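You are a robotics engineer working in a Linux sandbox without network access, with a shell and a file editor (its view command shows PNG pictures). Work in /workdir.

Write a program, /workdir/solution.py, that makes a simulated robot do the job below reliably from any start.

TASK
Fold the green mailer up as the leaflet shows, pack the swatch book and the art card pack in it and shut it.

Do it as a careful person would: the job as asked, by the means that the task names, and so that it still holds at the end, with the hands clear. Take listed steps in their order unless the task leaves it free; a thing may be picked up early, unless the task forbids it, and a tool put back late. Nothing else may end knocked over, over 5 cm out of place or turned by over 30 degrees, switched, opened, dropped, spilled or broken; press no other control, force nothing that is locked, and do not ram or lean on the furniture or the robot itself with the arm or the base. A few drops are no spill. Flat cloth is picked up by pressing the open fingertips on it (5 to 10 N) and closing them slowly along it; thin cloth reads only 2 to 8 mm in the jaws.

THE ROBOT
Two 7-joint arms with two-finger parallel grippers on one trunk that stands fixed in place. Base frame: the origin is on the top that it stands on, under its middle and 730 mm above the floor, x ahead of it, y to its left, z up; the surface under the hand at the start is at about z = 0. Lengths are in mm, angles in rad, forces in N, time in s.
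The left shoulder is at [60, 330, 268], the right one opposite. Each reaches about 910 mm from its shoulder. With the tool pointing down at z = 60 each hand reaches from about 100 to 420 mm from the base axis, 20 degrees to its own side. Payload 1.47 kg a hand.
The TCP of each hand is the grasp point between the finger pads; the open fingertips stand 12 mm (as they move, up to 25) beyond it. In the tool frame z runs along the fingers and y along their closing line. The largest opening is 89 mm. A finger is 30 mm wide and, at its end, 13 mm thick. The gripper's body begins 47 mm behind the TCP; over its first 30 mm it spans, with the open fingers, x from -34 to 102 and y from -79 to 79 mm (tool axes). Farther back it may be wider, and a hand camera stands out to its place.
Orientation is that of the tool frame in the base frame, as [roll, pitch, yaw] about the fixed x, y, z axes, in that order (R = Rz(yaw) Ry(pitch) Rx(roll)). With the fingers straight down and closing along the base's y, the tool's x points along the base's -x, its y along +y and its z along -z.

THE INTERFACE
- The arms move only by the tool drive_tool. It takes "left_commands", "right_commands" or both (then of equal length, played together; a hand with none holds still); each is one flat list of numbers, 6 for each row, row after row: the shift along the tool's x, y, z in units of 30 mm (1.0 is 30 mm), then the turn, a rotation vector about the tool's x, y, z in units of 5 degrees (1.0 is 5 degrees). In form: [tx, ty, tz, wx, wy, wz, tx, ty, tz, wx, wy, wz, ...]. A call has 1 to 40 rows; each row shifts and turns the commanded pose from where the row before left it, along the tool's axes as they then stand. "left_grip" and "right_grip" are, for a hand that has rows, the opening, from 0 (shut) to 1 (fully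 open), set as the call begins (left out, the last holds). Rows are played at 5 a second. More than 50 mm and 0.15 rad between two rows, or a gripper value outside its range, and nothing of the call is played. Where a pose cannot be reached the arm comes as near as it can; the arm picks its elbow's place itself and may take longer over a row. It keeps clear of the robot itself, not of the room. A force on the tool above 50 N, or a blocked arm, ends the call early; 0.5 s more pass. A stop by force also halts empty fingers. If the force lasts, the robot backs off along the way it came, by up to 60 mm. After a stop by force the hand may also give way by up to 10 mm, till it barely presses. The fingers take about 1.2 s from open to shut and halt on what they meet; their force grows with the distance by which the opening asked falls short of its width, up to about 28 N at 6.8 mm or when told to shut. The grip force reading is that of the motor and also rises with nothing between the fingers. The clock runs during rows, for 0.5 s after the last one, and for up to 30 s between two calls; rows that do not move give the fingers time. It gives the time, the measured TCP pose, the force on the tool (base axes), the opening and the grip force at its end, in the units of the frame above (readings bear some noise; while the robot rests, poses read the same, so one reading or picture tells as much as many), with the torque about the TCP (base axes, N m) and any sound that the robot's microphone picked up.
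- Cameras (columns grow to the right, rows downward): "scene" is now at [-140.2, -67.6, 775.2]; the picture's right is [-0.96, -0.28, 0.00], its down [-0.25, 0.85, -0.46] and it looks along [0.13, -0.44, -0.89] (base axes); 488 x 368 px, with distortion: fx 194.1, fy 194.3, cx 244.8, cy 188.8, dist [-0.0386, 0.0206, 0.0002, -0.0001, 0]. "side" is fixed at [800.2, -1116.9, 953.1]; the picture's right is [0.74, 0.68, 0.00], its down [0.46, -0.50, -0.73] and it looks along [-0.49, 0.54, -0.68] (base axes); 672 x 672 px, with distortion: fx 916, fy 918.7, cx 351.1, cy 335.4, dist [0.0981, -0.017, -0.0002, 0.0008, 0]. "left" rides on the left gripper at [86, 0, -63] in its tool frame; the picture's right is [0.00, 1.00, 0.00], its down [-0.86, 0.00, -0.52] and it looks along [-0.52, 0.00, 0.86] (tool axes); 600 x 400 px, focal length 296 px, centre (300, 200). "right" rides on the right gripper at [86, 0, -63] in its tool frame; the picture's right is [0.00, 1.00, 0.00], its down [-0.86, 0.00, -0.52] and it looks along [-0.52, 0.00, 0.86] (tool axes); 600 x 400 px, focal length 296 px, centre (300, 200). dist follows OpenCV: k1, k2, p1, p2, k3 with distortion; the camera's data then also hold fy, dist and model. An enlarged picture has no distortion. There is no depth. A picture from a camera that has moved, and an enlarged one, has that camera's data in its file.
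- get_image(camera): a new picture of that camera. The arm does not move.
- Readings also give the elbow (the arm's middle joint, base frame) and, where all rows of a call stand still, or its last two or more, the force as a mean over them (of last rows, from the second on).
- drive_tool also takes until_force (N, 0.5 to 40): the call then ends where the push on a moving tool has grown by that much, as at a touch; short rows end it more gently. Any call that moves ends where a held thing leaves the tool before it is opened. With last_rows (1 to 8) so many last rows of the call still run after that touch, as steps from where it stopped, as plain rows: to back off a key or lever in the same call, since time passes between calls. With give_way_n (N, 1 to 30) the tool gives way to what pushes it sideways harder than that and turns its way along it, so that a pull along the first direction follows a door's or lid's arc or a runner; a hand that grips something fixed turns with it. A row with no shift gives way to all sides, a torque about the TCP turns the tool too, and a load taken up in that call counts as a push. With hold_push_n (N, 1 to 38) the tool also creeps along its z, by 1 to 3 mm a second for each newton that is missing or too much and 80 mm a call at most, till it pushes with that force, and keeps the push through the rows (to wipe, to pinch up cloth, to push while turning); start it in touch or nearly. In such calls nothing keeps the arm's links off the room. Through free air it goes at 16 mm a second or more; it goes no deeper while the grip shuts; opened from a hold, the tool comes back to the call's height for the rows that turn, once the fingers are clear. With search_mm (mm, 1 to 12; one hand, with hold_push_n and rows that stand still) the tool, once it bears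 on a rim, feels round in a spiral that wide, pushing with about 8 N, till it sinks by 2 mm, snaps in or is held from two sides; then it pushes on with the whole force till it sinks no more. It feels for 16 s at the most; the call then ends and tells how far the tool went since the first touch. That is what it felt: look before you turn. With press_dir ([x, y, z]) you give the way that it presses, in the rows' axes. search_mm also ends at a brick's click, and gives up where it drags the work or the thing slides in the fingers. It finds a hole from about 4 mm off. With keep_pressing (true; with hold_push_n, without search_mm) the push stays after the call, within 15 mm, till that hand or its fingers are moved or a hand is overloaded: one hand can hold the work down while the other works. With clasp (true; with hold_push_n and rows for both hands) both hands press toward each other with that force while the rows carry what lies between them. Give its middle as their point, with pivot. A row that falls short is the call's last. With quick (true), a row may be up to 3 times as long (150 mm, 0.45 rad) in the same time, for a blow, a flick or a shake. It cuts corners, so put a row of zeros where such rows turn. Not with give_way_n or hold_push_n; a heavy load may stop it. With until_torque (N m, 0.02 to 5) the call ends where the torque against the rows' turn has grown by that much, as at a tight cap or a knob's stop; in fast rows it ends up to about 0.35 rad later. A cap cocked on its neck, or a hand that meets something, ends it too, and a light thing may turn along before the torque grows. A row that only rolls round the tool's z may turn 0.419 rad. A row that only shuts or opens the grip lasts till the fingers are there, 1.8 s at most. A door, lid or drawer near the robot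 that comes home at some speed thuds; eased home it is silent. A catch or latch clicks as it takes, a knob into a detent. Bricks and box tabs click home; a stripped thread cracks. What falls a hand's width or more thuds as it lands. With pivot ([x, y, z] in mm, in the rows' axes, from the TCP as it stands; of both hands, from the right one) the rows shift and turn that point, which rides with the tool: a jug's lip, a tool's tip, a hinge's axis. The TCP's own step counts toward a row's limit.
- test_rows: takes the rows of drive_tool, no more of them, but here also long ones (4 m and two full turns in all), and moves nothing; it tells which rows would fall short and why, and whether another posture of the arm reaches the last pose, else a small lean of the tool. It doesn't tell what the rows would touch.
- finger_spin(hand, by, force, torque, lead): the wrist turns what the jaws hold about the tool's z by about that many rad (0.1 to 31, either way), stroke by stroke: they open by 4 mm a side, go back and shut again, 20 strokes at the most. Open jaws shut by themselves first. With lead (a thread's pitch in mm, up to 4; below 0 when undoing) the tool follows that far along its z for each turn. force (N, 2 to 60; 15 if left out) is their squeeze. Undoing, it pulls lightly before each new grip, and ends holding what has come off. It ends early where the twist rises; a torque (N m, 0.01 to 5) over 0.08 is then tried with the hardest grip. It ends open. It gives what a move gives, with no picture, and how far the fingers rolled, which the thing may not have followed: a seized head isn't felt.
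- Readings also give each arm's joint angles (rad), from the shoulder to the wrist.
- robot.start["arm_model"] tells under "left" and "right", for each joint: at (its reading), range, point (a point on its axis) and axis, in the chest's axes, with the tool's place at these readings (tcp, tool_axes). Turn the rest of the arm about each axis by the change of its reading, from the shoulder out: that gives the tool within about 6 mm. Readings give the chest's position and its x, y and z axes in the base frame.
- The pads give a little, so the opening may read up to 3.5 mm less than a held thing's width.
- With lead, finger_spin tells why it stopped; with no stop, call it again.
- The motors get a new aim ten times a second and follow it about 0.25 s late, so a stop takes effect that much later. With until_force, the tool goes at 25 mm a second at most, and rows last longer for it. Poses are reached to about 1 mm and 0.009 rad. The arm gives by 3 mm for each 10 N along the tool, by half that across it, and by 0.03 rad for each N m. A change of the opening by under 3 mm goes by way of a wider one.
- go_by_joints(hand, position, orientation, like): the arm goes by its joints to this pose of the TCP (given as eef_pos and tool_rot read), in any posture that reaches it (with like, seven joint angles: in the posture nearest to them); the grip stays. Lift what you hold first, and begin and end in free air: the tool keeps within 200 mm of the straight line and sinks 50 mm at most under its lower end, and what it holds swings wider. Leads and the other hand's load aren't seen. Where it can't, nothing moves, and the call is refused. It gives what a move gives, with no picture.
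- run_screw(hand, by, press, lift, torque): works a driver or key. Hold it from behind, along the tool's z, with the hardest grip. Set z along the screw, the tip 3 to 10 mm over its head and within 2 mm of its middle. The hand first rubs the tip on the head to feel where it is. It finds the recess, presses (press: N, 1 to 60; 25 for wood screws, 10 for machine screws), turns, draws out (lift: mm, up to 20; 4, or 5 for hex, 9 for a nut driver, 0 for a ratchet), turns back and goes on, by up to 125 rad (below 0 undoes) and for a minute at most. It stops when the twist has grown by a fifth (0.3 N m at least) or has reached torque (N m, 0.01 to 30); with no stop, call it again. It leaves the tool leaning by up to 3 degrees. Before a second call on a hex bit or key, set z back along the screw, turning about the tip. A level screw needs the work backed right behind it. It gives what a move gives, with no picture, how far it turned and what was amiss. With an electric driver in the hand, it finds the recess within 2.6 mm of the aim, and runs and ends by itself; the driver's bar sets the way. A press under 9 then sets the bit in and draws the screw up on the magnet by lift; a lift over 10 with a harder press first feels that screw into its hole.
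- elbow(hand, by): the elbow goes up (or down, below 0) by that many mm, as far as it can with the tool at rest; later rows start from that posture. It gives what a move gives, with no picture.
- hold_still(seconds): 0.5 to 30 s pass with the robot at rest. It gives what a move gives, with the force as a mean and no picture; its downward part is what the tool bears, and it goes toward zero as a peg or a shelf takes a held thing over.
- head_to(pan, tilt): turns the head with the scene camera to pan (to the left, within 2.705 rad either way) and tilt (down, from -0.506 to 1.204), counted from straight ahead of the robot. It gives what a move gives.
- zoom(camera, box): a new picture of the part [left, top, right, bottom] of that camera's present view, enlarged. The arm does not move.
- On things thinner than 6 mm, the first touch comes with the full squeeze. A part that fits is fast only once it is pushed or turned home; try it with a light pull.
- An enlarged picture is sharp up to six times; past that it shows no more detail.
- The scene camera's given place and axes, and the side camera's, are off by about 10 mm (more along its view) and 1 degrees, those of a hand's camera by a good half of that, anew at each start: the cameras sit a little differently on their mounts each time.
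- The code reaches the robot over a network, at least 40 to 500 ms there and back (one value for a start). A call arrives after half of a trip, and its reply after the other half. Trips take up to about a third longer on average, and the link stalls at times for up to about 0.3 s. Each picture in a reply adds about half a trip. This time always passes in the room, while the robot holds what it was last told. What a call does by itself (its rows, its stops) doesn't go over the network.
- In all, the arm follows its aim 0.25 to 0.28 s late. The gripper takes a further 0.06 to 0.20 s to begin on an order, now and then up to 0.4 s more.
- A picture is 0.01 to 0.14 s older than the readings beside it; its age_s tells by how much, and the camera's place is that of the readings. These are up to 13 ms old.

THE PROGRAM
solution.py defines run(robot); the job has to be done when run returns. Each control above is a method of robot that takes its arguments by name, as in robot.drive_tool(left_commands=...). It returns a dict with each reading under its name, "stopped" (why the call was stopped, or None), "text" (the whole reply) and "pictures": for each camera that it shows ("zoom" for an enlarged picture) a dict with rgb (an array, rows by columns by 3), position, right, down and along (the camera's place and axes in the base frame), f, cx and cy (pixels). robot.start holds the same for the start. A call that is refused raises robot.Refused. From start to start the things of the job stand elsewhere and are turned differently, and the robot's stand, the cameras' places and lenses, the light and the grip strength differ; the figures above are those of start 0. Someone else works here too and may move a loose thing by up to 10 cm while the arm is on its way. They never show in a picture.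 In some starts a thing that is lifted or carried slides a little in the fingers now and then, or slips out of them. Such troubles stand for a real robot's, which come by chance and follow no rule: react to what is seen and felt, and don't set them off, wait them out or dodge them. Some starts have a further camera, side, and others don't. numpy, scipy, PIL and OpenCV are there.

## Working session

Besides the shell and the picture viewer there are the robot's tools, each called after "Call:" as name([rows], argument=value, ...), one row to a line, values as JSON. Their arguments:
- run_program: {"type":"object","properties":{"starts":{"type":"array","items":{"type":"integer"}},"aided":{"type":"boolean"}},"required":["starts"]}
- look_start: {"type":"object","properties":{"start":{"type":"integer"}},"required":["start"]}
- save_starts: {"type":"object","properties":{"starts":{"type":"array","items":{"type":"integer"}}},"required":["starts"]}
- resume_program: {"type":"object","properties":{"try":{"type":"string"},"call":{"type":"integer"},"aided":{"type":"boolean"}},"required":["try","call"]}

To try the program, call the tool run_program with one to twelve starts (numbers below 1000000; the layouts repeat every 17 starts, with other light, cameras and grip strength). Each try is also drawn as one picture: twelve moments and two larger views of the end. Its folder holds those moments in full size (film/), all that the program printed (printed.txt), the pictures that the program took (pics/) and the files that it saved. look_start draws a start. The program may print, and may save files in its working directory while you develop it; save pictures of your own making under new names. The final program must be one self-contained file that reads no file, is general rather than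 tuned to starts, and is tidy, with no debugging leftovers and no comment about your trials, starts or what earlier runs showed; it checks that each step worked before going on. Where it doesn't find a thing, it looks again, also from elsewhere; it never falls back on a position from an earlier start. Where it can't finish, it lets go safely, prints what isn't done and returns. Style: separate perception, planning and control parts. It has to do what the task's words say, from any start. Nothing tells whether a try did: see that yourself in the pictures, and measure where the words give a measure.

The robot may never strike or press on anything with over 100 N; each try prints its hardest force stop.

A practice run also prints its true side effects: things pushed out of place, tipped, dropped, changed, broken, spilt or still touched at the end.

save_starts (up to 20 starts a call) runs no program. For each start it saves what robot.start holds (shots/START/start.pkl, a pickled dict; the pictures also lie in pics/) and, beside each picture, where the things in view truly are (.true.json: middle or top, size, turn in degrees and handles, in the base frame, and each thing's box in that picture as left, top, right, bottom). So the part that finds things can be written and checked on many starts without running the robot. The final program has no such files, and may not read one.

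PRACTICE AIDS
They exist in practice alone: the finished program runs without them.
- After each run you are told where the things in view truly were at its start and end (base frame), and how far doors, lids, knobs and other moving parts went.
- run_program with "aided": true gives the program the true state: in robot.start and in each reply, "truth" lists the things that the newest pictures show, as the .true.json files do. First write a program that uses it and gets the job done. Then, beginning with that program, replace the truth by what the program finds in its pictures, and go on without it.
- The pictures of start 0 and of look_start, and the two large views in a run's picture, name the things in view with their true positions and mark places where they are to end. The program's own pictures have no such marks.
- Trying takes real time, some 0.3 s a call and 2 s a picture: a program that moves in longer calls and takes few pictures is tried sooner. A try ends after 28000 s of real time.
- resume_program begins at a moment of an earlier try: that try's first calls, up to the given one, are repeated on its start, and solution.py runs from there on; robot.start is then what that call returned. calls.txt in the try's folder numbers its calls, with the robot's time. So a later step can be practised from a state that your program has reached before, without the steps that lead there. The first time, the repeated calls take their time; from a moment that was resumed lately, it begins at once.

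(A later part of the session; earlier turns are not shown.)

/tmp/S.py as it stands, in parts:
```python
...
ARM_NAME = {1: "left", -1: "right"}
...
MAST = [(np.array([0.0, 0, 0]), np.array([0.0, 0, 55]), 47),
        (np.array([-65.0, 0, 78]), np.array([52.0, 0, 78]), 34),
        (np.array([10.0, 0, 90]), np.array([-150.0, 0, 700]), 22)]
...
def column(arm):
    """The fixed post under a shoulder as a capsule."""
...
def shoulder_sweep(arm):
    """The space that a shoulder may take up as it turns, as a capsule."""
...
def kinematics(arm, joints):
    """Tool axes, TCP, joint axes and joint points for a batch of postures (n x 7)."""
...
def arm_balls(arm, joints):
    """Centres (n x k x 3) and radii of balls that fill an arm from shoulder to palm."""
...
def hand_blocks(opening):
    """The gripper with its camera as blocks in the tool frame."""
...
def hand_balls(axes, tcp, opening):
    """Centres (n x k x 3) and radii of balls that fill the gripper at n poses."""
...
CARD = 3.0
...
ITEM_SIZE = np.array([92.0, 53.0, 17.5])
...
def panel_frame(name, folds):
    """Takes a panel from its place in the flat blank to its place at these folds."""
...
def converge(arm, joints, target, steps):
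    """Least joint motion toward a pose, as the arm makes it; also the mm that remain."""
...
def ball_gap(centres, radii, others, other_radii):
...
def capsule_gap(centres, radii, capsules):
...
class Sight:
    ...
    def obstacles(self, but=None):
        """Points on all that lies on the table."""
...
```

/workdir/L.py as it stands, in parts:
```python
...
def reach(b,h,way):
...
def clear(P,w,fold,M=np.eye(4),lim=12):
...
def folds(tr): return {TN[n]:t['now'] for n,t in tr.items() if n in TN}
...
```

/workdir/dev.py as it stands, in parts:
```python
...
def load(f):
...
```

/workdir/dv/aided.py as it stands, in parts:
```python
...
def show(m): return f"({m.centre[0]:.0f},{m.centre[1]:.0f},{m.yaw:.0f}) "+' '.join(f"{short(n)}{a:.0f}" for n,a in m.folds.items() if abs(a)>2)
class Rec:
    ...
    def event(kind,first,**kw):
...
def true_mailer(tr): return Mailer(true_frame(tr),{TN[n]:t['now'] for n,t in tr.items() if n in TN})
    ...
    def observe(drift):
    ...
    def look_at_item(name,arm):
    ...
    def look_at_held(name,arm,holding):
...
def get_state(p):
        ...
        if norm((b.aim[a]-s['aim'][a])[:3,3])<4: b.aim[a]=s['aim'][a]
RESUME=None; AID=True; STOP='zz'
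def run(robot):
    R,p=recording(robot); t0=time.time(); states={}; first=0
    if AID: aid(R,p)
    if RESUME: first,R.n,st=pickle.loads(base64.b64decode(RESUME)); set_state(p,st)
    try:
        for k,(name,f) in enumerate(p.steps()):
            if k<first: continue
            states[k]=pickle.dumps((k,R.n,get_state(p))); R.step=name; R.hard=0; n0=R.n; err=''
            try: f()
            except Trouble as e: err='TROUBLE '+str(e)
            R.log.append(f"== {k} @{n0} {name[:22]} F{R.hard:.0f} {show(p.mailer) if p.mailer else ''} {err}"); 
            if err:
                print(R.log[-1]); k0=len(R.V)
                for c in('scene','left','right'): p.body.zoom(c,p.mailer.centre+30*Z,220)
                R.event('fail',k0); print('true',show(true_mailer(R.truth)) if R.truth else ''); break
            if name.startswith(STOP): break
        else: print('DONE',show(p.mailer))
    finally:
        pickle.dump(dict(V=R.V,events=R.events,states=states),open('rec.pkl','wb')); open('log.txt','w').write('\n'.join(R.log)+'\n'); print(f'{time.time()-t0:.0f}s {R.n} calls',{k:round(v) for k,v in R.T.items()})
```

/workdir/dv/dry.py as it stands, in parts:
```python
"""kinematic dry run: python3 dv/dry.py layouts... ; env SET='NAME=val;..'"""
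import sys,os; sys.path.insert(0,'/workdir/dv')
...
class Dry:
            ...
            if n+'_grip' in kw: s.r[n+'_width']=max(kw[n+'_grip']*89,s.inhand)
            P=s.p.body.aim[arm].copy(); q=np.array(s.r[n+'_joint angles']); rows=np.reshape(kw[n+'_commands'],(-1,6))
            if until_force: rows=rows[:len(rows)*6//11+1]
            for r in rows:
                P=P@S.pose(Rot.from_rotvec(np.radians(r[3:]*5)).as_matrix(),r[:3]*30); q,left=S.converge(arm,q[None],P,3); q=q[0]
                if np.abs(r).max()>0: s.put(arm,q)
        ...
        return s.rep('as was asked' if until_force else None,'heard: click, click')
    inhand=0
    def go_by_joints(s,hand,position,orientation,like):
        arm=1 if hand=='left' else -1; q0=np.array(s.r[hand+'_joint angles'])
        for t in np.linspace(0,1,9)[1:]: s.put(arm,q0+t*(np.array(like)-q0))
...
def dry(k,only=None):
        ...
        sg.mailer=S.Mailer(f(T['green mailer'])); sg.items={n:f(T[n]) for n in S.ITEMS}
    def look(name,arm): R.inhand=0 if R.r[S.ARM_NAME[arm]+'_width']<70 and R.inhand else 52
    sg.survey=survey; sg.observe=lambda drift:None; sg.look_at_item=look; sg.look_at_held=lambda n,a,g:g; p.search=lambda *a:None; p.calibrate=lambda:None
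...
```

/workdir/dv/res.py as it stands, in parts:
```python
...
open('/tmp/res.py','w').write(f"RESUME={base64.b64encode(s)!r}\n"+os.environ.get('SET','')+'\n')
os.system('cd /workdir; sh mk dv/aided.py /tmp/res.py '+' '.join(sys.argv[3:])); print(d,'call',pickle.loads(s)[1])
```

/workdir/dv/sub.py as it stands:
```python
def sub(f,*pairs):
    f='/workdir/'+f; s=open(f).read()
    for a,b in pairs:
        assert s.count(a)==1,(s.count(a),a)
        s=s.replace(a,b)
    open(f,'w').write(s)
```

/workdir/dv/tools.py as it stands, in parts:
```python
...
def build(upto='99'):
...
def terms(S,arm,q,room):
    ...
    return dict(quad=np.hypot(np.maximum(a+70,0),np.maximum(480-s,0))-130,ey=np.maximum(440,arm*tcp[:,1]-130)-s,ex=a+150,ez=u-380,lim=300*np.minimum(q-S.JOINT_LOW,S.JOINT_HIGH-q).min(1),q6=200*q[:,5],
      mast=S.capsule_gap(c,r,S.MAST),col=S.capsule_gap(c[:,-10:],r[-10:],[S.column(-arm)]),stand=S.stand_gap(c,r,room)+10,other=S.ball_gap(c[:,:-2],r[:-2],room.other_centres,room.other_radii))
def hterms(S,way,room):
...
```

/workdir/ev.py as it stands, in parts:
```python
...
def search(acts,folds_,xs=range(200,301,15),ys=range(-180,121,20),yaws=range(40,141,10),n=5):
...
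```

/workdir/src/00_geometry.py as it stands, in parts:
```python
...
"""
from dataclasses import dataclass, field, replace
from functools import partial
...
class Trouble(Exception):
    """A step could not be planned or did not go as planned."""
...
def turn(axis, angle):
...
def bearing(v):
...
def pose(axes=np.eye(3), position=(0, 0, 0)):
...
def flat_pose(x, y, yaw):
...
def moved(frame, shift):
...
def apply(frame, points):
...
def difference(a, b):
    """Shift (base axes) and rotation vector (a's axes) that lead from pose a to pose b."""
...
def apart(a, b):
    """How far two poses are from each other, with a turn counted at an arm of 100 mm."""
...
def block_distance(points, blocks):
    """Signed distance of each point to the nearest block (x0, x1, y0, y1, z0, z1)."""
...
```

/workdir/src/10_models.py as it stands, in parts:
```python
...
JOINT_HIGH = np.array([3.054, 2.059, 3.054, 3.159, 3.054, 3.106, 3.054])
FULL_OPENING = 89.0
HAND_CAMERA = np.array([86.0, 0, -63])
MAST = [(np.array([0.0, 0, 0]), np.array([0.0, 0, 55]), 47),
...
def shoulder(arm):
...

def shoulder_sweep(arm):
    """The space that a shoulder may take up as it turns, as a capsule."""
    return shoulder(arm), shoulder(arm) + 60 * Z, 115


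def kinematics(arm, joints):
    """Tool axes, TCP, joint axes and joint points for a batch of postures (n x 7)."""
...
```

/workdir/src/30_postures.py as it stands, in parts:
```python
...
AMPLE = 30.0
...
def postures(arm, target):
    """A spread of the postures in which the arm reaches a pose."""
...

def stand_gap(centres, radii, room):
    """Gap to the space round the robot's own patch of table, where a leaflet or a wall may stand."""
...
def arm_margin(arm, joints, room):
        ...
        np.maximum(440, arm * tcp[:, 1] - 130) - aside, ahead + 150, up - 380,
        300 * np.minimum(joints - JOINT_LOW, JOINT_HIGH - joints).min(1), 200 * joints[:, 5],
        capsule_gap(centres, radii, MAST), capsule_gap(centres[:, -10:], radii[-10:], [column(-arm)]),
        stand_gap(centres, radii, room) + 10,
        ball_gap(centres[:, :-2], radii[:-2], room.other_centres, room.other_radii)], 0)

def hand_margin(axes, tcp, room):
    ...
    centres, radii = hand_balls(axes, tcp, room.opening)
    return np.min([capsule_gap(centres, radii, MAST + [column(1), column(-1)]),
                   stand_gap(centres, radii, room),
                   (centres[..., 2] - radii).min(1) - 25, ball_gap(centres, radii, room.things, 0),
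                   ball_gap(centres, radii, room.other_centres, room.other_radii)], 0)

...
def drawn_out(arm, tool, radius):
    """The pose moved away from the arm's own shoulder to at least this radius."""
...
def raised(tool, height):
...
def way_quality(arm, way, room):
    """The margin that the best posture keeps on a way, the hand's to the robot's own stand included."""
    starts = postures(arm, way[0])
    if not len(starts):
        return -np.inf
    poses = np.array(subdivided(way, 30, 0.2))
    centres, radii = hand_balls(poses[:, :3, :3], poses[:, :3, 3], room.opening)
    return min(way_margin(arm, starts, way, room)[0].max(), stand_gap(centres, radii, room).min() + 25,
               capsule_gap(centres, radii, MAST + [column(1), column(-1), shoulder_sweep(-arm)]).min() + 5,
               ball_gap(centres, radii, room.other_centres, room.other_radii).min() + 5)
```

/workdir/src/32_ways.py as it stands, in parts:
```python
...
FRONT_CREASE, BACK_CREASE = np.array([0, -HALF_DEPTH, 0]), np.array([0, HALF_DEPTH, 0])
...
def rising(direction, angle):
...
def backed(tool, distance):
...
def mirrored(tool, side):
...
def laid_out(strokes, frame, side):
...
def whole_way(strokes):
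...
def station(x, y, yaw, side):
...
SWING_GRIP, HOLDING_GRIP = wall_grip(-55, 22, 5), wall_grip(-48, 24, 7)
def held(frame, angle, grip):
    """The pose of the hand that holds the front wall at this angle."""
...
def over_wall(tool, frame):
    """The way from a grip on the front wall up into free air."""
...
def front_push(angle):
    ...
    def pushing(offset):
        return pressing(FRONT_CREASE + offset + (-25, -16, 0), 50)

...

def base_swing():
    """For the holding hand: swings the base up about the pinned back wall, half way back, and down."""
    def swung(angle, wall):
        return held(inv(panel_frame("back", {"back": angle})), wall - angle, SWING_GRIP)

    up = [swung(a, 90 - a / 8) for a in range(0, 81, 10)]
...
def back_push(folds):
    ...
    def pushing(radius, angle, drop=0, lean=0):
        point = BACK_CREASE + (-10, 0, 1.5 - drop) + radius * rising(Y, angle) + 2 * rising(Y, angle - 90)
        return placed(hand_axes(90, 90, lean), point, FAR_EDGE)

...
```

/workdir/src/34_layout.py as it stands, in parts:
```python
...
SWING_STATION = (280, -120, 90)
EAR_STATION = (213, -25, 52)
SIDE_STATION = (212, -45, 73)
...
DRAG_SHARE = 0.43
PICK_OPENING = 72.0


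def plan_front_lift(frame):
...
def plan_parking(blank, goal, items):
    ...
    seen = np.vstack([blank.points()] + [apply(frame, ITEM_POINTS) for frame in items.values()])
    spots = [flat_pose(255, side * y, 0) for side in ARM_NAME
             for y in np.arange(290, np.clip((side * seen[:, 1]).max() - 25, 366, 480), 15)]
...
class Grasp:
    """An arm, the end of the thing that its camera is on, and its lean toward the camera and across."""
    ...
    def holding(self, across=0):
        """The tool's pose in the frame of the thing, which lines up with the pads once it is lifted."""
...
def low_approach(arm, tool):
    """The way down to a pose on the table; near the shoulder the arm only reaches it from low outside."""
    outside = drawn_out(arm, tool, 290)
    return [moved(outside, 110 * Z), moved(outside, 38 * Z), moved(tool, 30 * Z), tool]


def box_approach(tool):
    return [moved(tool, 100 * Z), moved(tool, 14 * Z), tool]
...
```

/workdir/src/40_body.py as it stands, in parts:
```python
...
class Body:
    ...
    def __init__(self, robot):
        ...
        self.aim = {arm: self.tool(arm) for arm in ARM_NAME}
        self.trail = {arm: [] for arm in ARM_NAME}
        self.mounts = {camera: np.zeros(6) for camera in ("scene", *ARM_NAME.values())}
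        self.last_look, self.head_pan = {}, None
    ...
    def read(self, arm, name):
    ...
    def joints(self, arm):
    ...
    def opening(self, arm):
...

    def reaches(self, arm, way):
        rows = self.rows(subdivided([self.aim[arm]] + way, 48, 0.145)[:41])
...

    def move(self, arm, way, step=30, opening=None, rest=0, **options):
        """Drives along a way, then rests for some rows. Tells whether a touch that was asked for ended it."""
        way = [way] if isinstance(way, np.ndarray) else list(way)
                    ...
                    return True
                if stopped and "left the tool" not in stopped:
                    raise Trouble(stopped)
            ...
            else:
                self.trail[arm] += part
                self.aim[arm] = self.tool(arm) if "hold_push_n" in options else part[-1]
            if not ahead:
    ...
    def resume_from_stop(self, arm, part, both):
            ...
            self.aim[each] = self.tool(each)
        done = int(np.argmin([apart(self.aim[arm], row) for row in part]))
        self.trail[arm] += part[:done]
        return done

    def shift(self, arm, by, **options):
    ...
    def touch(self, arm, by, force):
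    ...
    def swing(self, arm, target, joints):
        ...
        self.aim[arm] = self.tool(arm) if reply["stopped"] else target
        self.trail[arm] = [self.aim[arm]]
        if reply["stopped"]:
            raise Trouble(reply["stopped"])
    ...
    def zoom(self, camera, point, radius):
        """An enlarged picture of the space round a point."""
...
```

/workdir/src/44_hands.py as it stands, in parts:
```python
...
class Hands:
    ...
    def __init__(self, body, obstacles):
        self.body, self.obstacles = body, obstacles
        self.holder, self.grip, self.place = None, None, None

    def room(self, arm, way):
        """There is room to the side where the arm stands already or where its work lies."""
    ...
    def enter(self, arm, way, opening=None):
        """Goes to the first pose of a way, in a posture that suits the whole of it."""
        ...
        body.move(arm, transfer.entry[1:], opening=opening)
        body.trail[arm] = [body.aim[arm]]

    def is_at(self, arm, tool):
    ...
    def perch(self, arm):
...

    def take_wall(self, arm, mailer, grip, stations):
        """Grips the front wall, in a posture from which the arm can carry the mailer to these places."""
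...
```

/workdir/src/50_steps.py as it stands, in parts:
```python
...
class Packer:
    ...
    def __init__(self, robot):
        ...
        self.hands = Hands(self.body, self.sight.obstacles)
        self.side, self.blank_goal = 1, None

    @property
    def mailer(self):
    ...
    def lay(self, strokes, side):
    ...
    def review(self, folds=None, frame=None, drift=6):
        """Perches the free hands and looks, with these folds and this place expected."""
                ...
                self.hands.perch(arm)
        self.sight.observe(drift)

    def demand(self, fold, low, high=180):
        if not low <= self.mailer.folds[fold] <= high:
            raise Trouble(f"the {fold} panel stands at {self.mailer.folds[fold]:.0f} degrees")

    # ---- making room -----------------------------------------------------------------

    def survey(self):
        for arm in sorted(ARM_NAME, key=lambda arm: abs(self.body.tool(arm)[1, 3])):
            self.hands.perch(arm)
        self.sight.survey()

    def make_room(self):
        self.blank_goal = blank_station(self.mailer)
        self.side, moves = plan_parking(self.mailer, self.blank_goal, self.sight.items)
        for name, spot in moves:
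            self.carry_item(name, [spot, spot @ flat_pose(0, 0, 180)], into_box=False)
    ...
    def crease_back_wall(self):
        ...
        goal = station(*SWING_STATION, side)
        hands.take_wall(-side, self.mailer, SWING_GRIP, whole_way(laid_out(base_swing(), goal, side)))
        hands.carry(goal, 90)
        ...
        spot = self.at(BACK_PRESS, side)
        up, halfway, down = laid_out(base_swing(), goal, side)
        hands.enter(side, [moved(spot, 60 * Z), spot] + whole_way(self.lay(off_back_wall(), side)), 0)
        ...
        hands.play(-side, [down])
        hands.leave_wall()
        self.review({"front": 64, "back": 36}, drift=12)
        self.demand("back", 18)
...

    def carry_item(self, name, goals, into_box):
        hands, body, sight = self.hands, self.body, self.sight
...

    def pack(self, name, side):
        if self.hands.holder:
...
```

Call:
run_program(starts=[6])

```text
start 6: the program ran to its end; ended at 87 s after 252 calls; force stops 0; side effects: none; picture: runs/072_start6/film.png
truly, at the start (base frame, mm): green mailer middle [265.0, -9.0, 2.0], turned 92.0 degrees; swatch book middle [246.0, -392.0, 9.0], turned 88.0 degrees; green mailer inside top [261.0, -9.0, 3.0], turned 92.0 degrees; art card pack middle [262.0, 266.0, 9.0], turned 38.0 degrees; green mailer right front ear middle [344.0, 104.0, 2.0], turned to -0.0 degrees (shut 90.0, open 0.0); green mailer front wall middle [349.0, -5.0, 2.0], turned to -0.0 degrees (shut 90.0, open 0.0); green mailer right outer wall middle [260.0, 110.0, 2.0], turned to -0.0 degrees (shut 90.0, open 0.0); green mailer right wall top middle [259.0, 144.0, 2.0], turned to 0.0 degrees (shut 90.0, open 0.0); green mailer right inner wall middle [257.0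, 177.0, 2.0], turned to 0.0 degrees (shut 90.0, open 0.0); green mailer left front ear middle [353.0, -114.0, 2.0], turned to -0.0 degrees (shut 90.0, open 0.0); green mailer left inner wall middle [273.0, -195.0, 2.0], turned to 0.0 degrees (shut 90.0, open 0.0); green mailer right back ear middle [178.0, 96.0, 2.0], turned to 0.0 degrees (shut 90.0, open 0.0); green mailer left wall top middle [272.0, -161.0, 2.0], turned to 0.0 degrees (shut 90.0, open 0.0); green mailer back wall middle [181.0, -12.0, 2.0], turned to -0.0 degrees (shut 90.0, open 0.0); green mailer left outer wall middle [271.0, -128.0, 2.0], turned to -0.0 degrees (shut 90.0, open 0.0); green mailer left back ear middle [187.0, -121.0, 2.0], turned to 0.0 degrees (shut 90.0, open 0.0)
truly, at the end (base frame, mm): green mailer middle [265.0, -9.0, 2.0], turned 92.0 degrees; swatch book middle [246.0, -392.0, 9.0], turned 88.0 degrees; green mailer inside top [261.0, -9.0, 3.0], turned 92.0 degrees; art card pack middle [262.0, 266.0, 9.0], turned 38.0 degrees; green mailer front wall middle [349.0, -5.0, 2.0], turned to -0.0 degrees (shut 90.0, open 0.0); green mailer right front ear middle [344.0, 104.0, 2.0], turned to -0.0 degrees (shut 90.0, open 0.0); green mailer right outer wall middle [260.0, 110.0, 2.0], turned to -0.0 degrees (shut 90.0, open 0.0); green mailer right wall top middle [259.0, 144.0, 2.0], turned to 0.0 degrees (shut 90.0, open 0.0); green mailer back wall middle [181.0, -12.0, 2.0], turned to -0.0 degrees (shut 90.0, open 0.0); green mailer left front ear middle [353.0, -114.0, 2.0], turned to -0.0 degrees (shut 90.0, open 0.0); green mailer right back ear middle [178.0, 96.0, 2.0], turned to 0.0 degrees (shut 90.0, open 0.0); green mailer right inner wall middle [257.0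, 177.0, 2.0], turned to 0.0 degrees (shut 90.0, open 0.0); green mailer left outer wall middle [271.0, -128.0, 2.0], turned to -0.0 degrees (shut 90.0, open 0.0); green mailer left wall top middle [272.0, -161.0, 2.0], turned to 0.0 degrees (shut 90.0, open 0.0); green mailer left back ear middle [187.0, -121.0, 2.0], turned to 0.0 degrees (shut 90.0, open 0.0); green mailer lid middle [98.0, -16.0, 2.0], turned to -0.0 degrees (shut 90.0, open 0.0)
truly, parts that move: green mailer right front ear turns from 90 (shut) to 0 (open) degrees: -0 at the start, -0 to -0 on the way, -0 at the end; green mailer front wall turns from 90 (shut) to 0 (open) degrees: -0 at the start, -0 to -0 on the way, -0 at the end; green mailer right outer wall turns from 90 (shut) to 0 (open) degrees: -0 at the start, -0 to -0 on the way, -0 at the end; green mailer right wall top turns from 90 (shut) to 0 (open) degrees: 0 at the start, 0 to 0 on the way, 0 at the end; green mailer right inner wall turns from 90 (shut) to 0 (open) degrees: 0 at the start, 0 to 0 on the way, 0 at the end; green mailer left front ear turns from 90 (shut) to 0 (open) degrees: -0 at the start, -0 to -0 on the way, -0 at the end; green mailer left inner wall turns from 90 (shut) to 0 (open) degrees: 0 at the start, 0 to 0 on the way, 0 at the end; green mailer right back ear turns from 90 (shut) to 0 (open) degrees: 0 at the start, 0 to 0 on the way, 0 at the end
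198.2791407108307
right hand would fall short: row 18, 19, 20, 21, 22, 23 (row 18: the arm would meet the robot's body; short by 9.0 mm and 0.0 rad; another posture of the arm reaches the last pose) every row is in reach right hand would fall short: row 32, 33, 34, 35, 36 (row 32: the arm would meet the other arm; short by 8.0 mm and 0.0 rad; no clear posture reaches the last pose from here; it does with the tool turned by [0.401, 0.262, 0.227] rad about the base axes)
```

```bash
cd /workdir; export OMP_NUM_THREADS=1 OPENBLAS_NUM_THREADS=1; cat > dv/reach.py <<'E'
import sys,re; sys.path.insert(0,'/workdir/dv')
from tools import *
import numpy as np
S=build('59'); D=pickle.load(open('runs/072_start6/reach.pkl','rb')); arm=-1
rows=[]
for d in D:
    m=re.search(r'\(row (\d+): ([^;)]*)',d['text']); bad=int(m.group(1)) if m else None
    q=d['q'][None]; Q=[]
    for T in d['W'][1:]: q,_=S.converge(arm,q,T,3); Q.append(q[0])
    Q=np.array(Q); ax,tcp,_,P=S.kinematics(arm,Q); c,r=S.arm_balls(arm,Q); hc,hr=S.hand_balls(ax,tcp,89)
    oc,orr=S.arm_balls(1,d['other'][None]); oc=oc[0]
    ac=np.concatenate([c[:,18:],hc],1); ar=np.r_[r[18:],hr]
    G=(np.linalg.norm(c[:,:8,None]-ac[:,None],axis=3)-r[:8,None]-ar)
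    f=dict(q4=Q[:,3],own=G.min((1,2)),col=S.capsule_gap(ac,ar,[S.column(arm)]),mastH=S.capsule_gap(hc,hr,S.MAST),mastA=S.capsule_gap(c,r,S.MAST),othH=S.ball_gap(hc,hr,oc,orr),othA=S.ball_gap(c,r,oc,orr),ocol=S.capsule_gap(ac,ar,[S.column(1)]),q6=Q[:,5],lim=np.minimum(Q-S.JOINT_LOW,S.JOINT_HIGH-Q).min(1))
    rows.append((bad,m.group(2) if m else '',f,tcp))
import collections
print(collections.Counter(r[1] for r in rows))
for key in rows[0][2]:
    ok=np.array([(f[key][:(bad or 99)-1].max() if key=='q4' else f[key][:(bad or 99)-1].min()) for bad,_,f,_ in rows if bad!=1]); ok=np.sort(ok)
    print(key,'extreme ok',(ok[::-1] if key=='q4' else ok)[[0,1,3,6,12,24]].round(2))
for why in ("robot's body",'other arm'):
  L=[]
  for bad,w,f,tcp in rows:
    if why in w:
        g={k:v[bad-1] for k,v in f.items()}
        L.append(' '.join(f"{k}={v:.2f}" if k=='q4' else f"{k}={v:.0f}" for k,v in g.items() if (v>2.85 if k=='q4' else k not in('q6','lim') and v<60 and not(k in('own','col') and g['q4']<2.85 and v>45))))
  print(why,len(L)); print(' | '.join(sorted(L)))
E
python3 dv/reach.py
```

```text
Counter({'': 88, "the arm would meet the robot's body": 85, 'the arm would meet the other arm': 67})
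q4 extreme ok [3.24 3.23 3.23 3.21 3.19 3.15]
own extreme ok [-31.65 -17.13   2.37  12.09  19.22  30.64]
col extreme ok [-16.24  -5.24  -4.49  -3.61   4.83   6.85]
mastH extreme ok [-42.76 -39.21 -37.64 -31.24 -19.25 -10.58]
mastA extreme ok [-47.7  -20.98 -18.94 -18.26 -12.78  -1.85]
othH extreme ok [-5.81  2.31  8.36 10.77 18.6  36.99]
othA extreme ok [-0.38  4.98  5.88 11.05 12.68 16.82]
ocol extreme ok [-8.71 -7.29 -3.5  -1.3   3.62 13.09]
q6 extreme ok [-0.14 -0.03  0.02  0.17  0.26  0.39]
lim extreme ok [-1.01 -0.95 -0.92 -0.65 -0.4  -0.07]
robot's body 85
 |  |  |  | mastH=-10 mastA=-1 | mastH=-10 mastA=-19 | mastH=-10 mastA=2 | mastH=-11 mastA=22 | mastH=-12 mastA=-17 | mastH=-12 mastA=2 | mastH=-12 mastA=23 | mastH=-13 mastA=10 | mastH=-15 mastA=-14 | mastH=-16 mastA=17 | mastH=-17 mastA=-16 | mastH=-18 mastA=12 | mastH=-2 mastA=-26 | mastH=-20 mastA=-25 | mastH=-21 mastA=-10 | mastH=-22 mastA=-13 | mastH=-22 mastA=-26 | mastH=-22 mastA=11 | mastH=-23 mastA=-7 | mastH=-24 mastA=-10 | mastH=-24 mastA=-10 | mastH=-25 mastA=31 | mastH=-26 mastA=-10 | mastH=-35 mastA=-17 | mastH=-36 mastA=-14 | mastH=-36 mastA=-15 | mastH=-37 mastA=-27 | mastH=-40 mastA=23 | mastH=-42 mastA=-20 | mastH=-42 mastA=-21 | mastH=-45 mastA=24 | mastH=-8 mastA=-3 | mastH=-8 mastA=1 | mastH=18 mastA=-6 | mastH=23 mastA=7 | mastH=4 mastA=-25 | mastH=8 mastA=4 | ocol=13 | ocol=21 | othA=-7 ocol=-6 | othA=19 ocol=1 | othA=20 ocol=11 | othA=37 ocol=-6 | othA=50 ocol=14 | othA=52 ocol=14 | othH=42 othA=19 ocol=0 | othH=44 othA=26 ocol=0 | othH=51 othA=43 ocol=-9 | othH=59 othA=32 ocol=-9 | q4=2.86 mastH=-15 mastA=-3 | q4=2.87 mastH=-20 mastA=-15 | q4=2.88 mastH=-16 mastA=-2 | q4=2.97 own=-30 col=24 mastH=-49 mastA=6 | q4=3.05 own=34 col=29 mastH=-7 mastA=34 | q4=3.05 own=47 col=-8 | q4=3.08 own=33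 col=-1 | q4=3.11 own=26 col=-11 mastH=34 | q4=3.11 own=32 col=-0 | q4=3.16 own=13 col=-6 mastH=16 | q4=3.17 own=48 col=-8 | q4=3.18 own=28 col=16 | q4=3.19 own=-20 col=10 | q4=3.19 own=24 col=-25 | q4=3.19 own=27 col=13 | q4=3.21 own=1 col=6 | q4=3.21 own=41 col=2 | q4=3.22 own=19 col=3 | q4=3.22 own=37 col=2 | q4=3.23 own=17 col=1 | q4=3.24 own=-3 col=0 | q4=3.24 own=-5 col=-5 | q4=3.24 own=-8 col=-8 | q4=3.24 own=14 col=-2 | q4=3.24 own=15 col=-2 | q4=3.24 own=2 col=-2 | q4=3.24 own=7 col=-2 | q4=3.25 own=12 col=-2 | q4=3.25 own=29 col=-6 | q4=3.25 own=31 col=-25 | q4=3.25 own=36 col=-4 | q4=3.27 own=49 col=-12
other arm 67
 |  |  | mastA=25 othH=30 othA=16 ocol=53 | mastA=41 othH=16 othA=16 ocol=25 | mastA=53 othH=27 othA=11 ocol=27 | mastA=58 othA=31 | mastH=28 othA=16 | othA=0 ocol=-3 | othA=10 ocol=18 | othA=13 ocol=35 | othA=14 ocol=23 | othA=15 | othA=19 | othA=22 ocol=0 | othA=25 | othA=29 | othA=29 | othA=3 ocol=28 | othA=32 | othA=36 | othA=41 | othA=41 | othA=47 | othA=5 | othA=54 | othA=55 | othA=55 | othA=55 | othA=7 ocol=29 | othA=8 ocol=23 | othA=9 ocol=28 | othH=-0 othA=14 ocol=54 | othH=-2 othA=11 ocol=41 | othH=-6 othA=9 ocol=32 | othH=1 othA=7 ocol=22 | othH=13 othA=-2 ocol=16 | othH=13 othA=10 ocol=-5 | othH=17 othA=25 ocol=6 | othH=22 othA=19 ocol=-7 | othH=23 othA=38 ocol=-15 | othH=29 othA=20 ocol=-4 | othH=3 othA=17 ocol=18 | othH=33 othA=17 ocol=23 | othH=34 othA=41 ocol=-7 | othH=35 othA=3 ocol=10 | othH=36 othA=31 ocol=-11 | othH=36 othA=4 ocol=16 | othH=4 othA=-3 ocol=27 | othH=40 othA=10 ocol=1 | othH=41 othA=-3 ocol=26 | othH=42 othA=33 ocol=-8 | othH=46 othA=-2 ocol=20 | othH=46 othA=15 ocol=-4 | othH=46 othA=4 ocol=22 | othH=47 othA=7 ocol=35 | othH=49 othA=9 ocol=-7 | othH=5 othA=19 | othH=50 othA=4 ocol=0 | othH=50 othA=5 ocol=26 | othH=54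 othA=4 ocol=1 | othH=56 othA=17 ocol=57 | othH=57 othA=2 ocol=35 | othH=57 othA=21 ocol=59 | othH=6 othA=18 ocol=32 | othH=8 othA=13 ocol=-17 | othH=8 othA=13 ocol=23
```

```bash
cd /workdir; export OMP_NUM_THREADS=1 OPENBLAS_NUM_THREADS=1; python3 - <<'E'
import sys; sys.path.insert(0,'dv')
from sub import sub
sub('src/30_postures.py',('''def stand_gap(''','''def body_margin(centres, radii, room, posts):
    """Margin to the rest of the robot, from which an arm keeps some distance by itself."""
    gap = np.minimum(ball_gap(centres, radii, room.other_centres, room.other_radii), capsule_gap(centres, radii, posts))
    return np.minimum(2 * (gap - 13), capsule_gap(centres, radii, MAST))


def stand_gap('''),
('''200 * joints[:, 5],
        capsule_gap(centres, radii, MAST), capsule_gap(centres[:, -10:], radii[-10:], [column(-arm)]),
        stand_gap(centres, radii, room) + 10,
        ball_gap(centres[:, :-2], radii[:-2], room.other_centres, room.other_radii)], 0)''','''200 * joints[:, 5],
        300 * (3.06 - joints[:, 3]), stand_gap(centres, radii, room) + 10,
        body_margin(centres[:, :-2], radii[:-2], room, [column(-arm)])], 0)'''),
('''    return np.min([capsule_gap(centres, radii, MAST + [column(1), column(-1)]),
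                   stand_gap(centres, radii, room),
                   (centres[..., 2] - radii).min(1) - 25, ball_gap(centres, radii, room.things, 0),
                   ball_gap(centres, radii, room.other_centres, room.other_radii)], 0)''','''    return np.min([body_margin(centres, radii, room, [column(1), column(-1)]), stand_gap(centres, radii, room),
                   (centres[..., 2] - radii).min(1) - 25, ball_gap(centres, radii, room.things, 0)], 0)'''),
('''               capsule_gap(centres, radii, MAST + [column(1), column(-1), shoulder_sweep(-arm)]).min() + 5,
               ball_gap(centres, radii, room.other_centres, room.other_radii).min() + 5)''','''               capsule_gap(centres, radii, [shoulder_sweep(-arm)]).min() + 5,
               body_margin(centres, radii, room, [column(1), column(-1)]).min() + 5)'''))
sub('dv/tools.py',("other=S.ball_gap(c[:,:-2],r[:-2],room.other_centres,room.other_radii))","q4=300*(3.06-q[:,3]),other=2*S.ball_gap(c[:,:-2],r[:-2],room.other_centres,room.other_radii)-26)"))
sub('src/32_ways.py',('''def base_swing():
    """For the holding hand: swings the base up about the pinned back wall, half way back, and down."""
    def swung(angle, wall):
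        return held(inv(panel_frame("back", {"back": angle})), wall - angle, SWING_GRIP)
''','''def base_swing(grip):
    """For the holding hand: swings the base up about the pinned back wall, half way back, and down."""
    def swung(angle, wall):
        return held(inv(panel_frame("back", {"back": angle})), wall - angle, grip)
'''),
('''        point = BACK_CREASE + (-10, 0, 1.5 - drop) + radius * rising(Y, angle) + 2 * rising(Y, angle - 90)
''','''        aside = np.interp(angle, (35, 55, 110, 138), (-10, 20, 20, 0))
        point = BACK_CREASE + (aside, 0, 1.5 - drop) + radius * rising(Y, angle) + 2 * rising(Y, angle - 90)
'''))
s=open('src/34_layout.py').read()
i=s.index('def box_approach'); 
s=s[:i]+'''def carrying_way(pick, put, into_box):
    """From one place on the table to another: low, and along the lane that runs before the robot."""
    first, last = pick[:3, 3] + LIFT * Z, put[:3, 3] + (BOX_LIFT if into_box else LIFT) * Z
    toward = np.sign(last[1] - first[1])
    corners = [first] + ([np.array([LANE, first[1], first[2]])] if first[0] < LANE - 40 else [])
    if into_box and abs(last[1] - first[1]) > 260:
        corners += [np.array([LANE, last[1] - toward * away, height]) for away, height in ((230, first[2]), (130, last[2]))]
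    elif into_box:
        corners = [first] + [np.array([*corner[:2], last[2]]) for corner in corners]
    corners.append(last)
    travelled = np.cumsum([0] + [norm(b - a) for a, b in zip(corners, corners[1:])])
    spin = difference(pick, put)[1] / max(travelled[-1], 1e-6)
    return [pose(pick[:3, :3] @ Rotation.from_rotvec(spin * done).as_matrix(), corner)
            for done, corner in zip(travelled, corners)]


def place_in_box(frame, side):
    return frame @ pose(turn(Z, -90), (34 * side, 3.5, CARD))


def grasps(leans):
    options = [Grasp(*option) for option in product(ARM_NAME, (0, 180), leans, (0, 10, -10))]
    return sorted(options, key=lambda grasp: abs(grasp.lean - leans[0]) + 2 * abs(grasp.across))


def plan_carrying(frame, goals, into_box, others, room_of, spoilt):
    """The grasp on a thing and the goal for it that leave the arm most room; spoilt grasps come last."""
    best = (-np.inf, None, None)
    for rank, grasp in enumerate(grasps((8, 0, 16) if into_box else (0, 12, -12, 22))):
        arm, pick = grasp.arm, grasp.pick(frame)
        if best[0] > AMPLE - 12 - 0.4 * rank:
            break
        if min(block_distance(apply(inv(tool), others), hand_blocks(PICK_OPENING)).min()
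               for tool in low_approach(arm, pick)) < 2:
            continue
        for goal in goals:
            put = goal @ grasp.holding()
            way = low_approach(arm, pick) + carrying_way(pick, put, into_box) + [put]
            quality = min(way_quality(arm, way, room_of(arm, way)), AMPLE) - 0.2 * rank - 15 * (grasp in spoilt)
            if quality > best[0]:
                best = (quality, grasp, goal)
    if best[0] < -25:
        raise Trouble("neither hand can carry it")
    return best[1:]


'''
s=s.replace("PICK_OPENING = 72.0\n","PICK_OPENING = 72.0\nLANE, LIFT, BOX_LIFT = 255.0, 30.0, 80.0\n")
s=s.replace("spots = [flat_pose(255, side * y, 0)","spots = [flat_pose(LANE, side * y, 0)").replace("moved(tool, 30 * Z), tool]","moved(tool, LIFT * Z), tool]")
open('src/34_layout.py','w').write(s)

s=open('src/40_body.py').read()
s=s.replace("        self.trail = {arm: [] for arm in ARM_NAME}\n","").replace("                self.trail[arm] += part\n","").replace("        self.trail[arm] += part[:done]\n        return done\n","").replace("        done = int(np.argmin([apart(self.aim[arm], row) for row in part]))\n","        return int(np.argmin([apart(self.aim[arm], row) for row in part]))\n").replace("        self.trail[arm] = [self.aim[arm]]\n","")
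s=s.replace('''self.aim[arm] = self.tool(arm) if "hold_push_n" in options else part[-1]''','self.aim[arm] = part[-1]')
i=s.index('    def reaches'); j=s.index('    def move(')
s=s[:i]+s[j:]
s=s.replace('''rest=0, **options):
        """Drives along a way, then rests for some rows. Tells whether a touch that was asked for ended it."""''','''rest=0, loaded=False, **options):
        """Drives along a way, then rests for some rows. Tells whether a touch that was asked for ended it.

        A pose out of reach is passed over. A load that leaves the fingers ends the move if `loaded`."""''').replace('''if stopped and "left the tool" not in stopped:''','''if stopped and (loaded or "left the tool" not in stopped):''')
open('src/40_body.py','w').write(s)

s=open('src/44_hands.py').read()
s=s.replace("        body.trail[arm] = [body.aim[arm]]\n","").replace("self.holder, self.grip, self.place = None, None, None","self.holder, self.grip, self.place, self.wall = None, None, None, None")
i=s.index('    def take_wall')
s=s[:i]+'''    def withdraw(self, arm):
        """Lets go of what the fingers may pinch and backs out along them."""
        body = self.body
        if arm == self.holder:
            self.holder = None
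        if body.opening(arm) > 1.5:
            body.grip(arm, max(44, body.opening(arm) + 10))
        tool = body.tool(arm)
        with suppress(Trouble):
            body.move(arm, [raised(backed(tool, 30), tool[2, 3]), drawn_out(arm, raised(backed(tool, 75), 100), 270)], 12)

    def take_wall(self, arm, mailer, grip, stations):
        """Grips the front wall, in a posture from which the arm can carry the mailer to these places."""
        grip, wall = mirrored(grip, -arm), np.clip(mailer.folds["front"] + 9, 75, 88)
        tool = held(mailer.frame, wall, grip)
        way = over_wall(tool, mailer.frame)[::-1] + [tool]
        self.enter(arm, way + stations, 50)
        self.body.move(arm, way, opening=50)
        self.holder, self.grip, self.place, self.wall = arm, grip, mailer.frame, wall
        self.body.grip(arm, 0)
        self.check_hold()

    def check_hold(self):
        if not CARD / 2 < self.body.opening(self.holder) < 3 * CARD:
            raise Trouble("the front wall is not between the fingers")

    def learn_hold(self, frame):
        """Takes over where the held mailer is seen to be, as it may have slid in the fingers."""
        self.check_hold()
        self.place, self.grip = frame, inv(held(frame, self.wall, np.eye(4))) @ self.body.aim[self.holder]

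    def carry(self, frame, wall=88):
        self.body.move(self.holder, held(frame, wall, self.grip), 15)
        self.place, self.wall = frame, wall
        self.check_hold()

    def leave_wall(self, opening=44):
        arm, self.holder = self.holder, None
        self.body.grip(arm, opening)
        self.body.move(arm, over_wall(self.body.aim[arm], self.place))


'''
open('src/44_hands.py','w').write(s)
sub('src/00_geometry.py',("from dataclasses","from contextlib import suppress\nfrom dataclasses"))

s=open('src/50_steps.py').read()
i=s.index('    def carry_item'); j=s.index('    def pack(')
s=s[:i]+'''    def pick_up(self, name, grasp, later):
        """Looks at the thing again on the way down, and closes the fingers on it."""
        body, sight, arm = self.body, self.sight, grasp.arm
        self.hands.enter(arm, low_approach(arm, grasp.pick(sight.items[name])) + later, PICK_OPENING)
        for stage in (slice(1, 3), slice(2, 4)):
            sight.look_at_item(name, arm)
            body.move(arm, low_approach(arm, grasp.pick(sight.items[name]))[stage], opening=PICK_OPENING)
        body.grip(arm, 0)
        if abs(body.opening(arm) - ITEM_SIZE[1]) > 6:
            raise Trouble(f"the fingers did not close on the {name}")

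    def set_down(self, arm, tool, play):
        """Lowers the held thing till it stands, and opens the fingers by `play`."""
        self.body.move(arm, [raised(tool, self.body.aim[arm][2, 3]), moved(tool, 8 * Z)], 12, loaded=True)
        self.body.touch(arm, -12 * Z, 4)
        self.body.grip(arm, ITEM_SIZE[1] + play)

    def carry_item(self, name, goals, into_box):
        body, sight = self.body, self.sight
        grasp, goal = plan_carrying(sight.items[name], goals, into_box, sight.obstacles(name), self.hands.room, self.spoilt)
        arm, put = grasp.arm, goal @ grasp.holding()
        self.spoilt.append(grasp)
        self.pick_up(name, grasp, carrying_way(grasp.pick(sight.items[name]), put, into_box) + [put])
        try:
            body.move(arm, carrying_way(body.aim[arm], put, into_box), 20, loaded=True)
            put = goal @ sight.look_at_held(name, arm, grasp.holding())
            self.set_down(arm, put, 5 if into_box else 14)
        finally:
            under = body.tool(arm) @ inv(grasp.holding())
            sight.items[name] = flat_pose(*under[:2, 3], bearing(under[:3, 0]))
        body.move(arm, [moved(put, 14 * Z), moved(put, 100 * Z)] if into_box else low_approach(arm, put)[2::-1])
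        sight.look_at_item(name, arm)
        self.hands.perch(arm)
        self.spoilt.clear()

'''+s[j:]
open('src/50_steps.py','w').write(s)
sub('src/50_steps.py',("        self.side, self.blank_goal = 1, None\n","        self.side, self.blank_goal, self.spoilt = 1, None, []\n"),
('''        self.sight.observe(drift)

''','''        self.sight.observe(drift)
        if self.hands.holder:
            self.hands.learn_hold(self.mailer.frame)

    def recover(self):
        """After trouble: frees both hands and looks at how things stand."""
        body, hands = self.body, self.hands
        for arm in sorted(ARM_NAME, key=lambda arm: arm == hands.holder):
            if ITEM_SIZE[1] - 6 < body.opening(arm) < ITEM_SIZE[1] + 4 and body.read(arm, "finger_force") > 5:
                with suppress(Trouble):
                    body.touch(arm, (20 - body.tool(arm)[2, 3]) * Z, 4)
            if body.tool(arm)[2, 3] < 280:
                hands.withdraw(arm)
        if self.mailer:
            self.review(drift=40)

'''),
("whole_way(laid_out(base_swing(), goal, side)))","whole_way(laid_out(base_swing(SWING_GRIP), goal, side)))"),
("up, halfway, down = laid_out(base_swing(), goal, side)","up, halfway, down = self.lay(base_swing(mirrored(hands.grip, side)), side)"),
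('''        hands.leave_wall()
        self.review({"front": 64, "back": 36}, drift=12)''','''        hands.leave_wall(64)
        self.review({"front": 43, "back": 31}, drift=15)'''))
sub('dv/dry.py',("R.inhand=0 if R.r[S.ARM_NAME[arm]+'_width']<70 and R.inhand else 52","R.inhand=3 if R.r[S.ARM_NAME[arm]+'_width']<70 and R.inhand>3 else 52"),("    inhand=0\n","    inhand=3\n"))
sub('dv/aided.py',('''            states[k]=pickle.dumps((k,R.n,get_state(p))); R.step=name; R.hard=0; n0=R.n; err=''
            try: f()
            except Trouble as e: err='TROUBLE '+str(e)
            R.log.append(f"== {k} @{n0} {name[:22]} F{R.hard:.0f} {show(p.mailer) if p.mailer else ''} {err}"); 
            if err:
                print(R.log[-1]); k0=len(R.V)
                for c in('scene','left','right'): p.body.zoom(c,p.mailer.centre+30*Z,220)
                R.event('fail',k0); print('true',show(true_mailer(R.truth)) if R.truth else ''); break
            if name.startswith(STOP): break''','''            states[k]=pickle.dumps((k,R.n,get_state(p))); R.step=name
            for attempt in range(TRIES):
                R.hard=0; n0=R.n; err=''
                try:
                    if attempt: p.recover()
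                    f()
                except Trouble as e: err='TROUBLE '+str(e)[:90]
                R.log.append(f"== {k} @{n0} {name[:22]} F{R.hard:.0f} {show(p.mailer) if p.mailer else ''} {err}")
                if not err: break
                print(k,err); k0=len(R.V)
                for c in('scene','left','right'): p.body.zoom(c,p.mailer.centre+30*Z,220)
                R.event('fail',k0)
                if R.truth: R.log.append('== true '+show(true_mailer(R.truth)))
            if err or name.startswith(STOP): break'''),("RESUME=None;","RESUME=None; TRIES=2;"))
E
time STOP=crease LIM=-9 WHY=1 python3 dv/dry.py
```

```text
 0 bring the blank before t wide=-78r[247,-457,130] 
 0 raise the front wall     leaf=-11r[365,14,30] arm=-14l[242,57,249]quad[ 0.6 -0.5 0.3 2.4 0.2 1.2 -1.9] wide=-26r[339,-23,177] 
 0 side 1 calls 105
 1 bring the blank before t wide=-130r[342,-499,23] 
 1 side 1 calls 98
 2 put the things aside     leaf=-21l[344,273,69] 
 2 bring the blank before t wide=-41r[257,-418,130] 
 2 side 1 calls 103
 3 side 1 calls 94
 4 side 1 calls 90
 5 put the things aside     leaf=-22l[346,380,69] 
 5 side 1 calls 88
 6 put the things aside     leaf=-29r[336,-418,68] wide=-107r[331,-433,140] 
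 6 raise the front wall     plan=-11 leaf=-10r[364,-47,28] arm=-33l[190,-10,97]lim[ 0.9 -0.1 0.3 2.6 0.1 0.7 -3.2] 
 6 side 1 calls 83
 7 raise the front wall     plan=-10 leaf=-9r[363,26,30] arm=-11l[242,55,249]quad[ 0.6 -0.5 0.3 2.4 0.2 1.2 -1.9] 
 7 side 1 calls 73
 8 put the things aside     leaf=-21l[344,273,69] 
 8 bring the blank before t wide=-58r[316,-424,172] 
 8 raise the front wall     plan=-14 leaf=-10r[364,-45,28] arm=-29l[189,-10,97]lim[ 0.9 -0.1 0.3 2.6 0.1 0.7 -3.2] 
 8 side 1 calls 104
 9 bring the blank before t plan=-37 TROUBLE the left arm has no clear way
 9 side 1 calls 32
10 put the things aside     leaf=-21l[344,273,69] 
10 bring the blank before t wide=-145r[259,-511,130] 
10 side 1 calls 117
11 raise the front wall     leaf=-12l[366,-11,30] arm=-14r[242,-58,249]quad[ 0.6 -0.5 0.3 2.4 0.2 1.2 -1.9] wide=-35l[338,25,177] 
11 side 1 calls 83
12 put the things aside     leaf=-36l[345,274,68] 
12 side 1 calls 97
13 bring the blank before t wide=-90r[225,-462,130] 
13 raise the front wall     leaf=-12r[365,7,28] 
13 side 1 calls 96
14 bring the blank before t wide=-24r[246,-400,68] 
14 raise the front wall     leaf=-9r[363,-54,28] 
14 side 1 calls 109
15 bring the blank before t wide=-293l[262,640,130] 
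15 raise the front wall     leaf=-11l[364,-9,28] 
15 side -1 calls 111
16 bring the blank before t plan=-21 arm=-19l[180,-188,23]other[ 0.9 0.8 0.6 1.7 -0.4 1.1 1.3] 
16 side 1 calls 100
real	3m12.956s
user	5m48.802s
sys	0m20.939s
```

```bash
cd /workdir; export OMP_NUM_THREADS=1 OPENBLAS_NUM_THREADS=1; python3 - <<'E'
import sys; sys.path.insert(0,'dv')
from sub import sub
sub('src/34_layout.py',("drawn_out(arm, tool, 290)","drawn_out(arm, tool, 262)"))
sub('src/30_postures.py',("stand_gap(centres, radii, room).min() + 25","stand_gap(centres, radii, room).min() + 15"))
E
STOP=bring LIM=-9 EX=-13 WHY=1 python3 dv/dry.py 9 16 12 6
```

```text
16 bring the blank before the robot 1 -21
  from [359. 278. 491.] to [ 180. -188.   97.] [-0.1  0.3 -1. ] x [ 1.  -0.3 -0.1]
  own -19 {'other': (-19, 2)} 13 hand {'other': 16} swing 24
  own -19 {'other': (-19, 3)} 14 hand {'other': 16} swing 24
  own -19 {'other': (-19, 4)} 15 hand {'other': 16} swing 11
16 bring the blank before the robot 1 -21
  from [359. 188. 381.] to [ 180. -188.   97.] [-0.1  0.3 -1. ] x [ 1.  -0.3 -0.1]
  own -19 {'other': (-19, 2)} 13 hand {'other': 16} swing 46
  own -19 {'other': (-19, 3)} 14 hand {'other': 16} swing 46
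  own -19 {'other': (-19, 4)} 15 hand {'other': 16} swing 46
 9 side 1 calls 39
16 bring the blank before t plan=-21 arm=-19l[180,-188,23]other[ 0.9 0.8 0.6 1.7 -0.4 1.1 1.3] 
16 side 1 calls 56
12 put the things aside     leaf=-14l[317,279,68] 
12 side 1 calls 57
 6 side -1 calls 30
```

```bash
cd /workdir; export OMP_NUM_THREADS=1 OPENBLAS_NUM_THREADS=1; python3 - <<'E'
import sys; sys.path.insert(0,'dv')
from sub import sub
sub('src/30_postures.py',('''    starts = postures(arm, way[0])
    if not len(starts):
        return -np.inf
''','''    starts = postures(arm, way[0])
    if not len(starts):
        return -np.inf
    room = replace(room, other_centres=np.vstack([room.other_centres, shoulder(-arm), shoulder(-arm) + 60 * Z]),
                   other_radii=np.append(room.other_radii, [SHOULDER_SWEEP] * 2))
'''),('''               capsule_gap(centres, radii, [shoulder_sweep(-arm)]).min() + 5,
''',''),('''the hand's to the robot's own stand included."""''','''however the other shoulder may turn."""'''))
sub('src/10_models.py',('''def shoulder_sweep(arm):
    """The space that a shoulder may take up as it turns, as a capsule."""
    return shoulder(arm), shoulder(arm) + 60 * Z, 115


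''',''),("FULL_OPENING = 89.0\n","SHOULDER_SWEEP = 105.0\nFULL_OPENING = 89.0\n"))
E
LIM=-12 EX=-13 WHY=1 python3 dv/dry.py 16 6; sh mk dv/aided.py
```

```text
16 stand the long walls up  leaf=-29l[403,-145,51] 
16 pack the swatch book     wide=-262r[90,-596,259] 
16 side 1 calls 323
 6 stand the long walls up  leaf=-29r[403,145,51] 
 6 pack the swatch book     wide=-72r[308,-415,156] 
 6 side -1 calls 304
```

```bash
cd /workdir; export OMP_NUM_THREADS=1 OPENBLAS_NUM_THREADS=1; python3 - <<'E'
import sys; sys.path.insert(0,'dv')
from sub import sub
sub('src/32_ways.py',("offset + (-25, -16, 0), 50)","offset + (22, -16, 0), 50)"))
sub('src/50_steps.py',('''        hands.leave_wall(64)
        self.review({"front": 43, "back": 31}, drift=15)''','''        hands.carry(station(*WALLS_STATION, side), 85)
        hands.leave_wall(64)
        self.review({"front": 43, "back": 31}, hands.place, drift=12)'''))
sub('src/34_layout.py',("EAR_STATION =","WALLS_STATION = (266, -120, 90)\nEAR_STATION ="))
E
sh mk dv/aided.py
```

```text
(no output)
```

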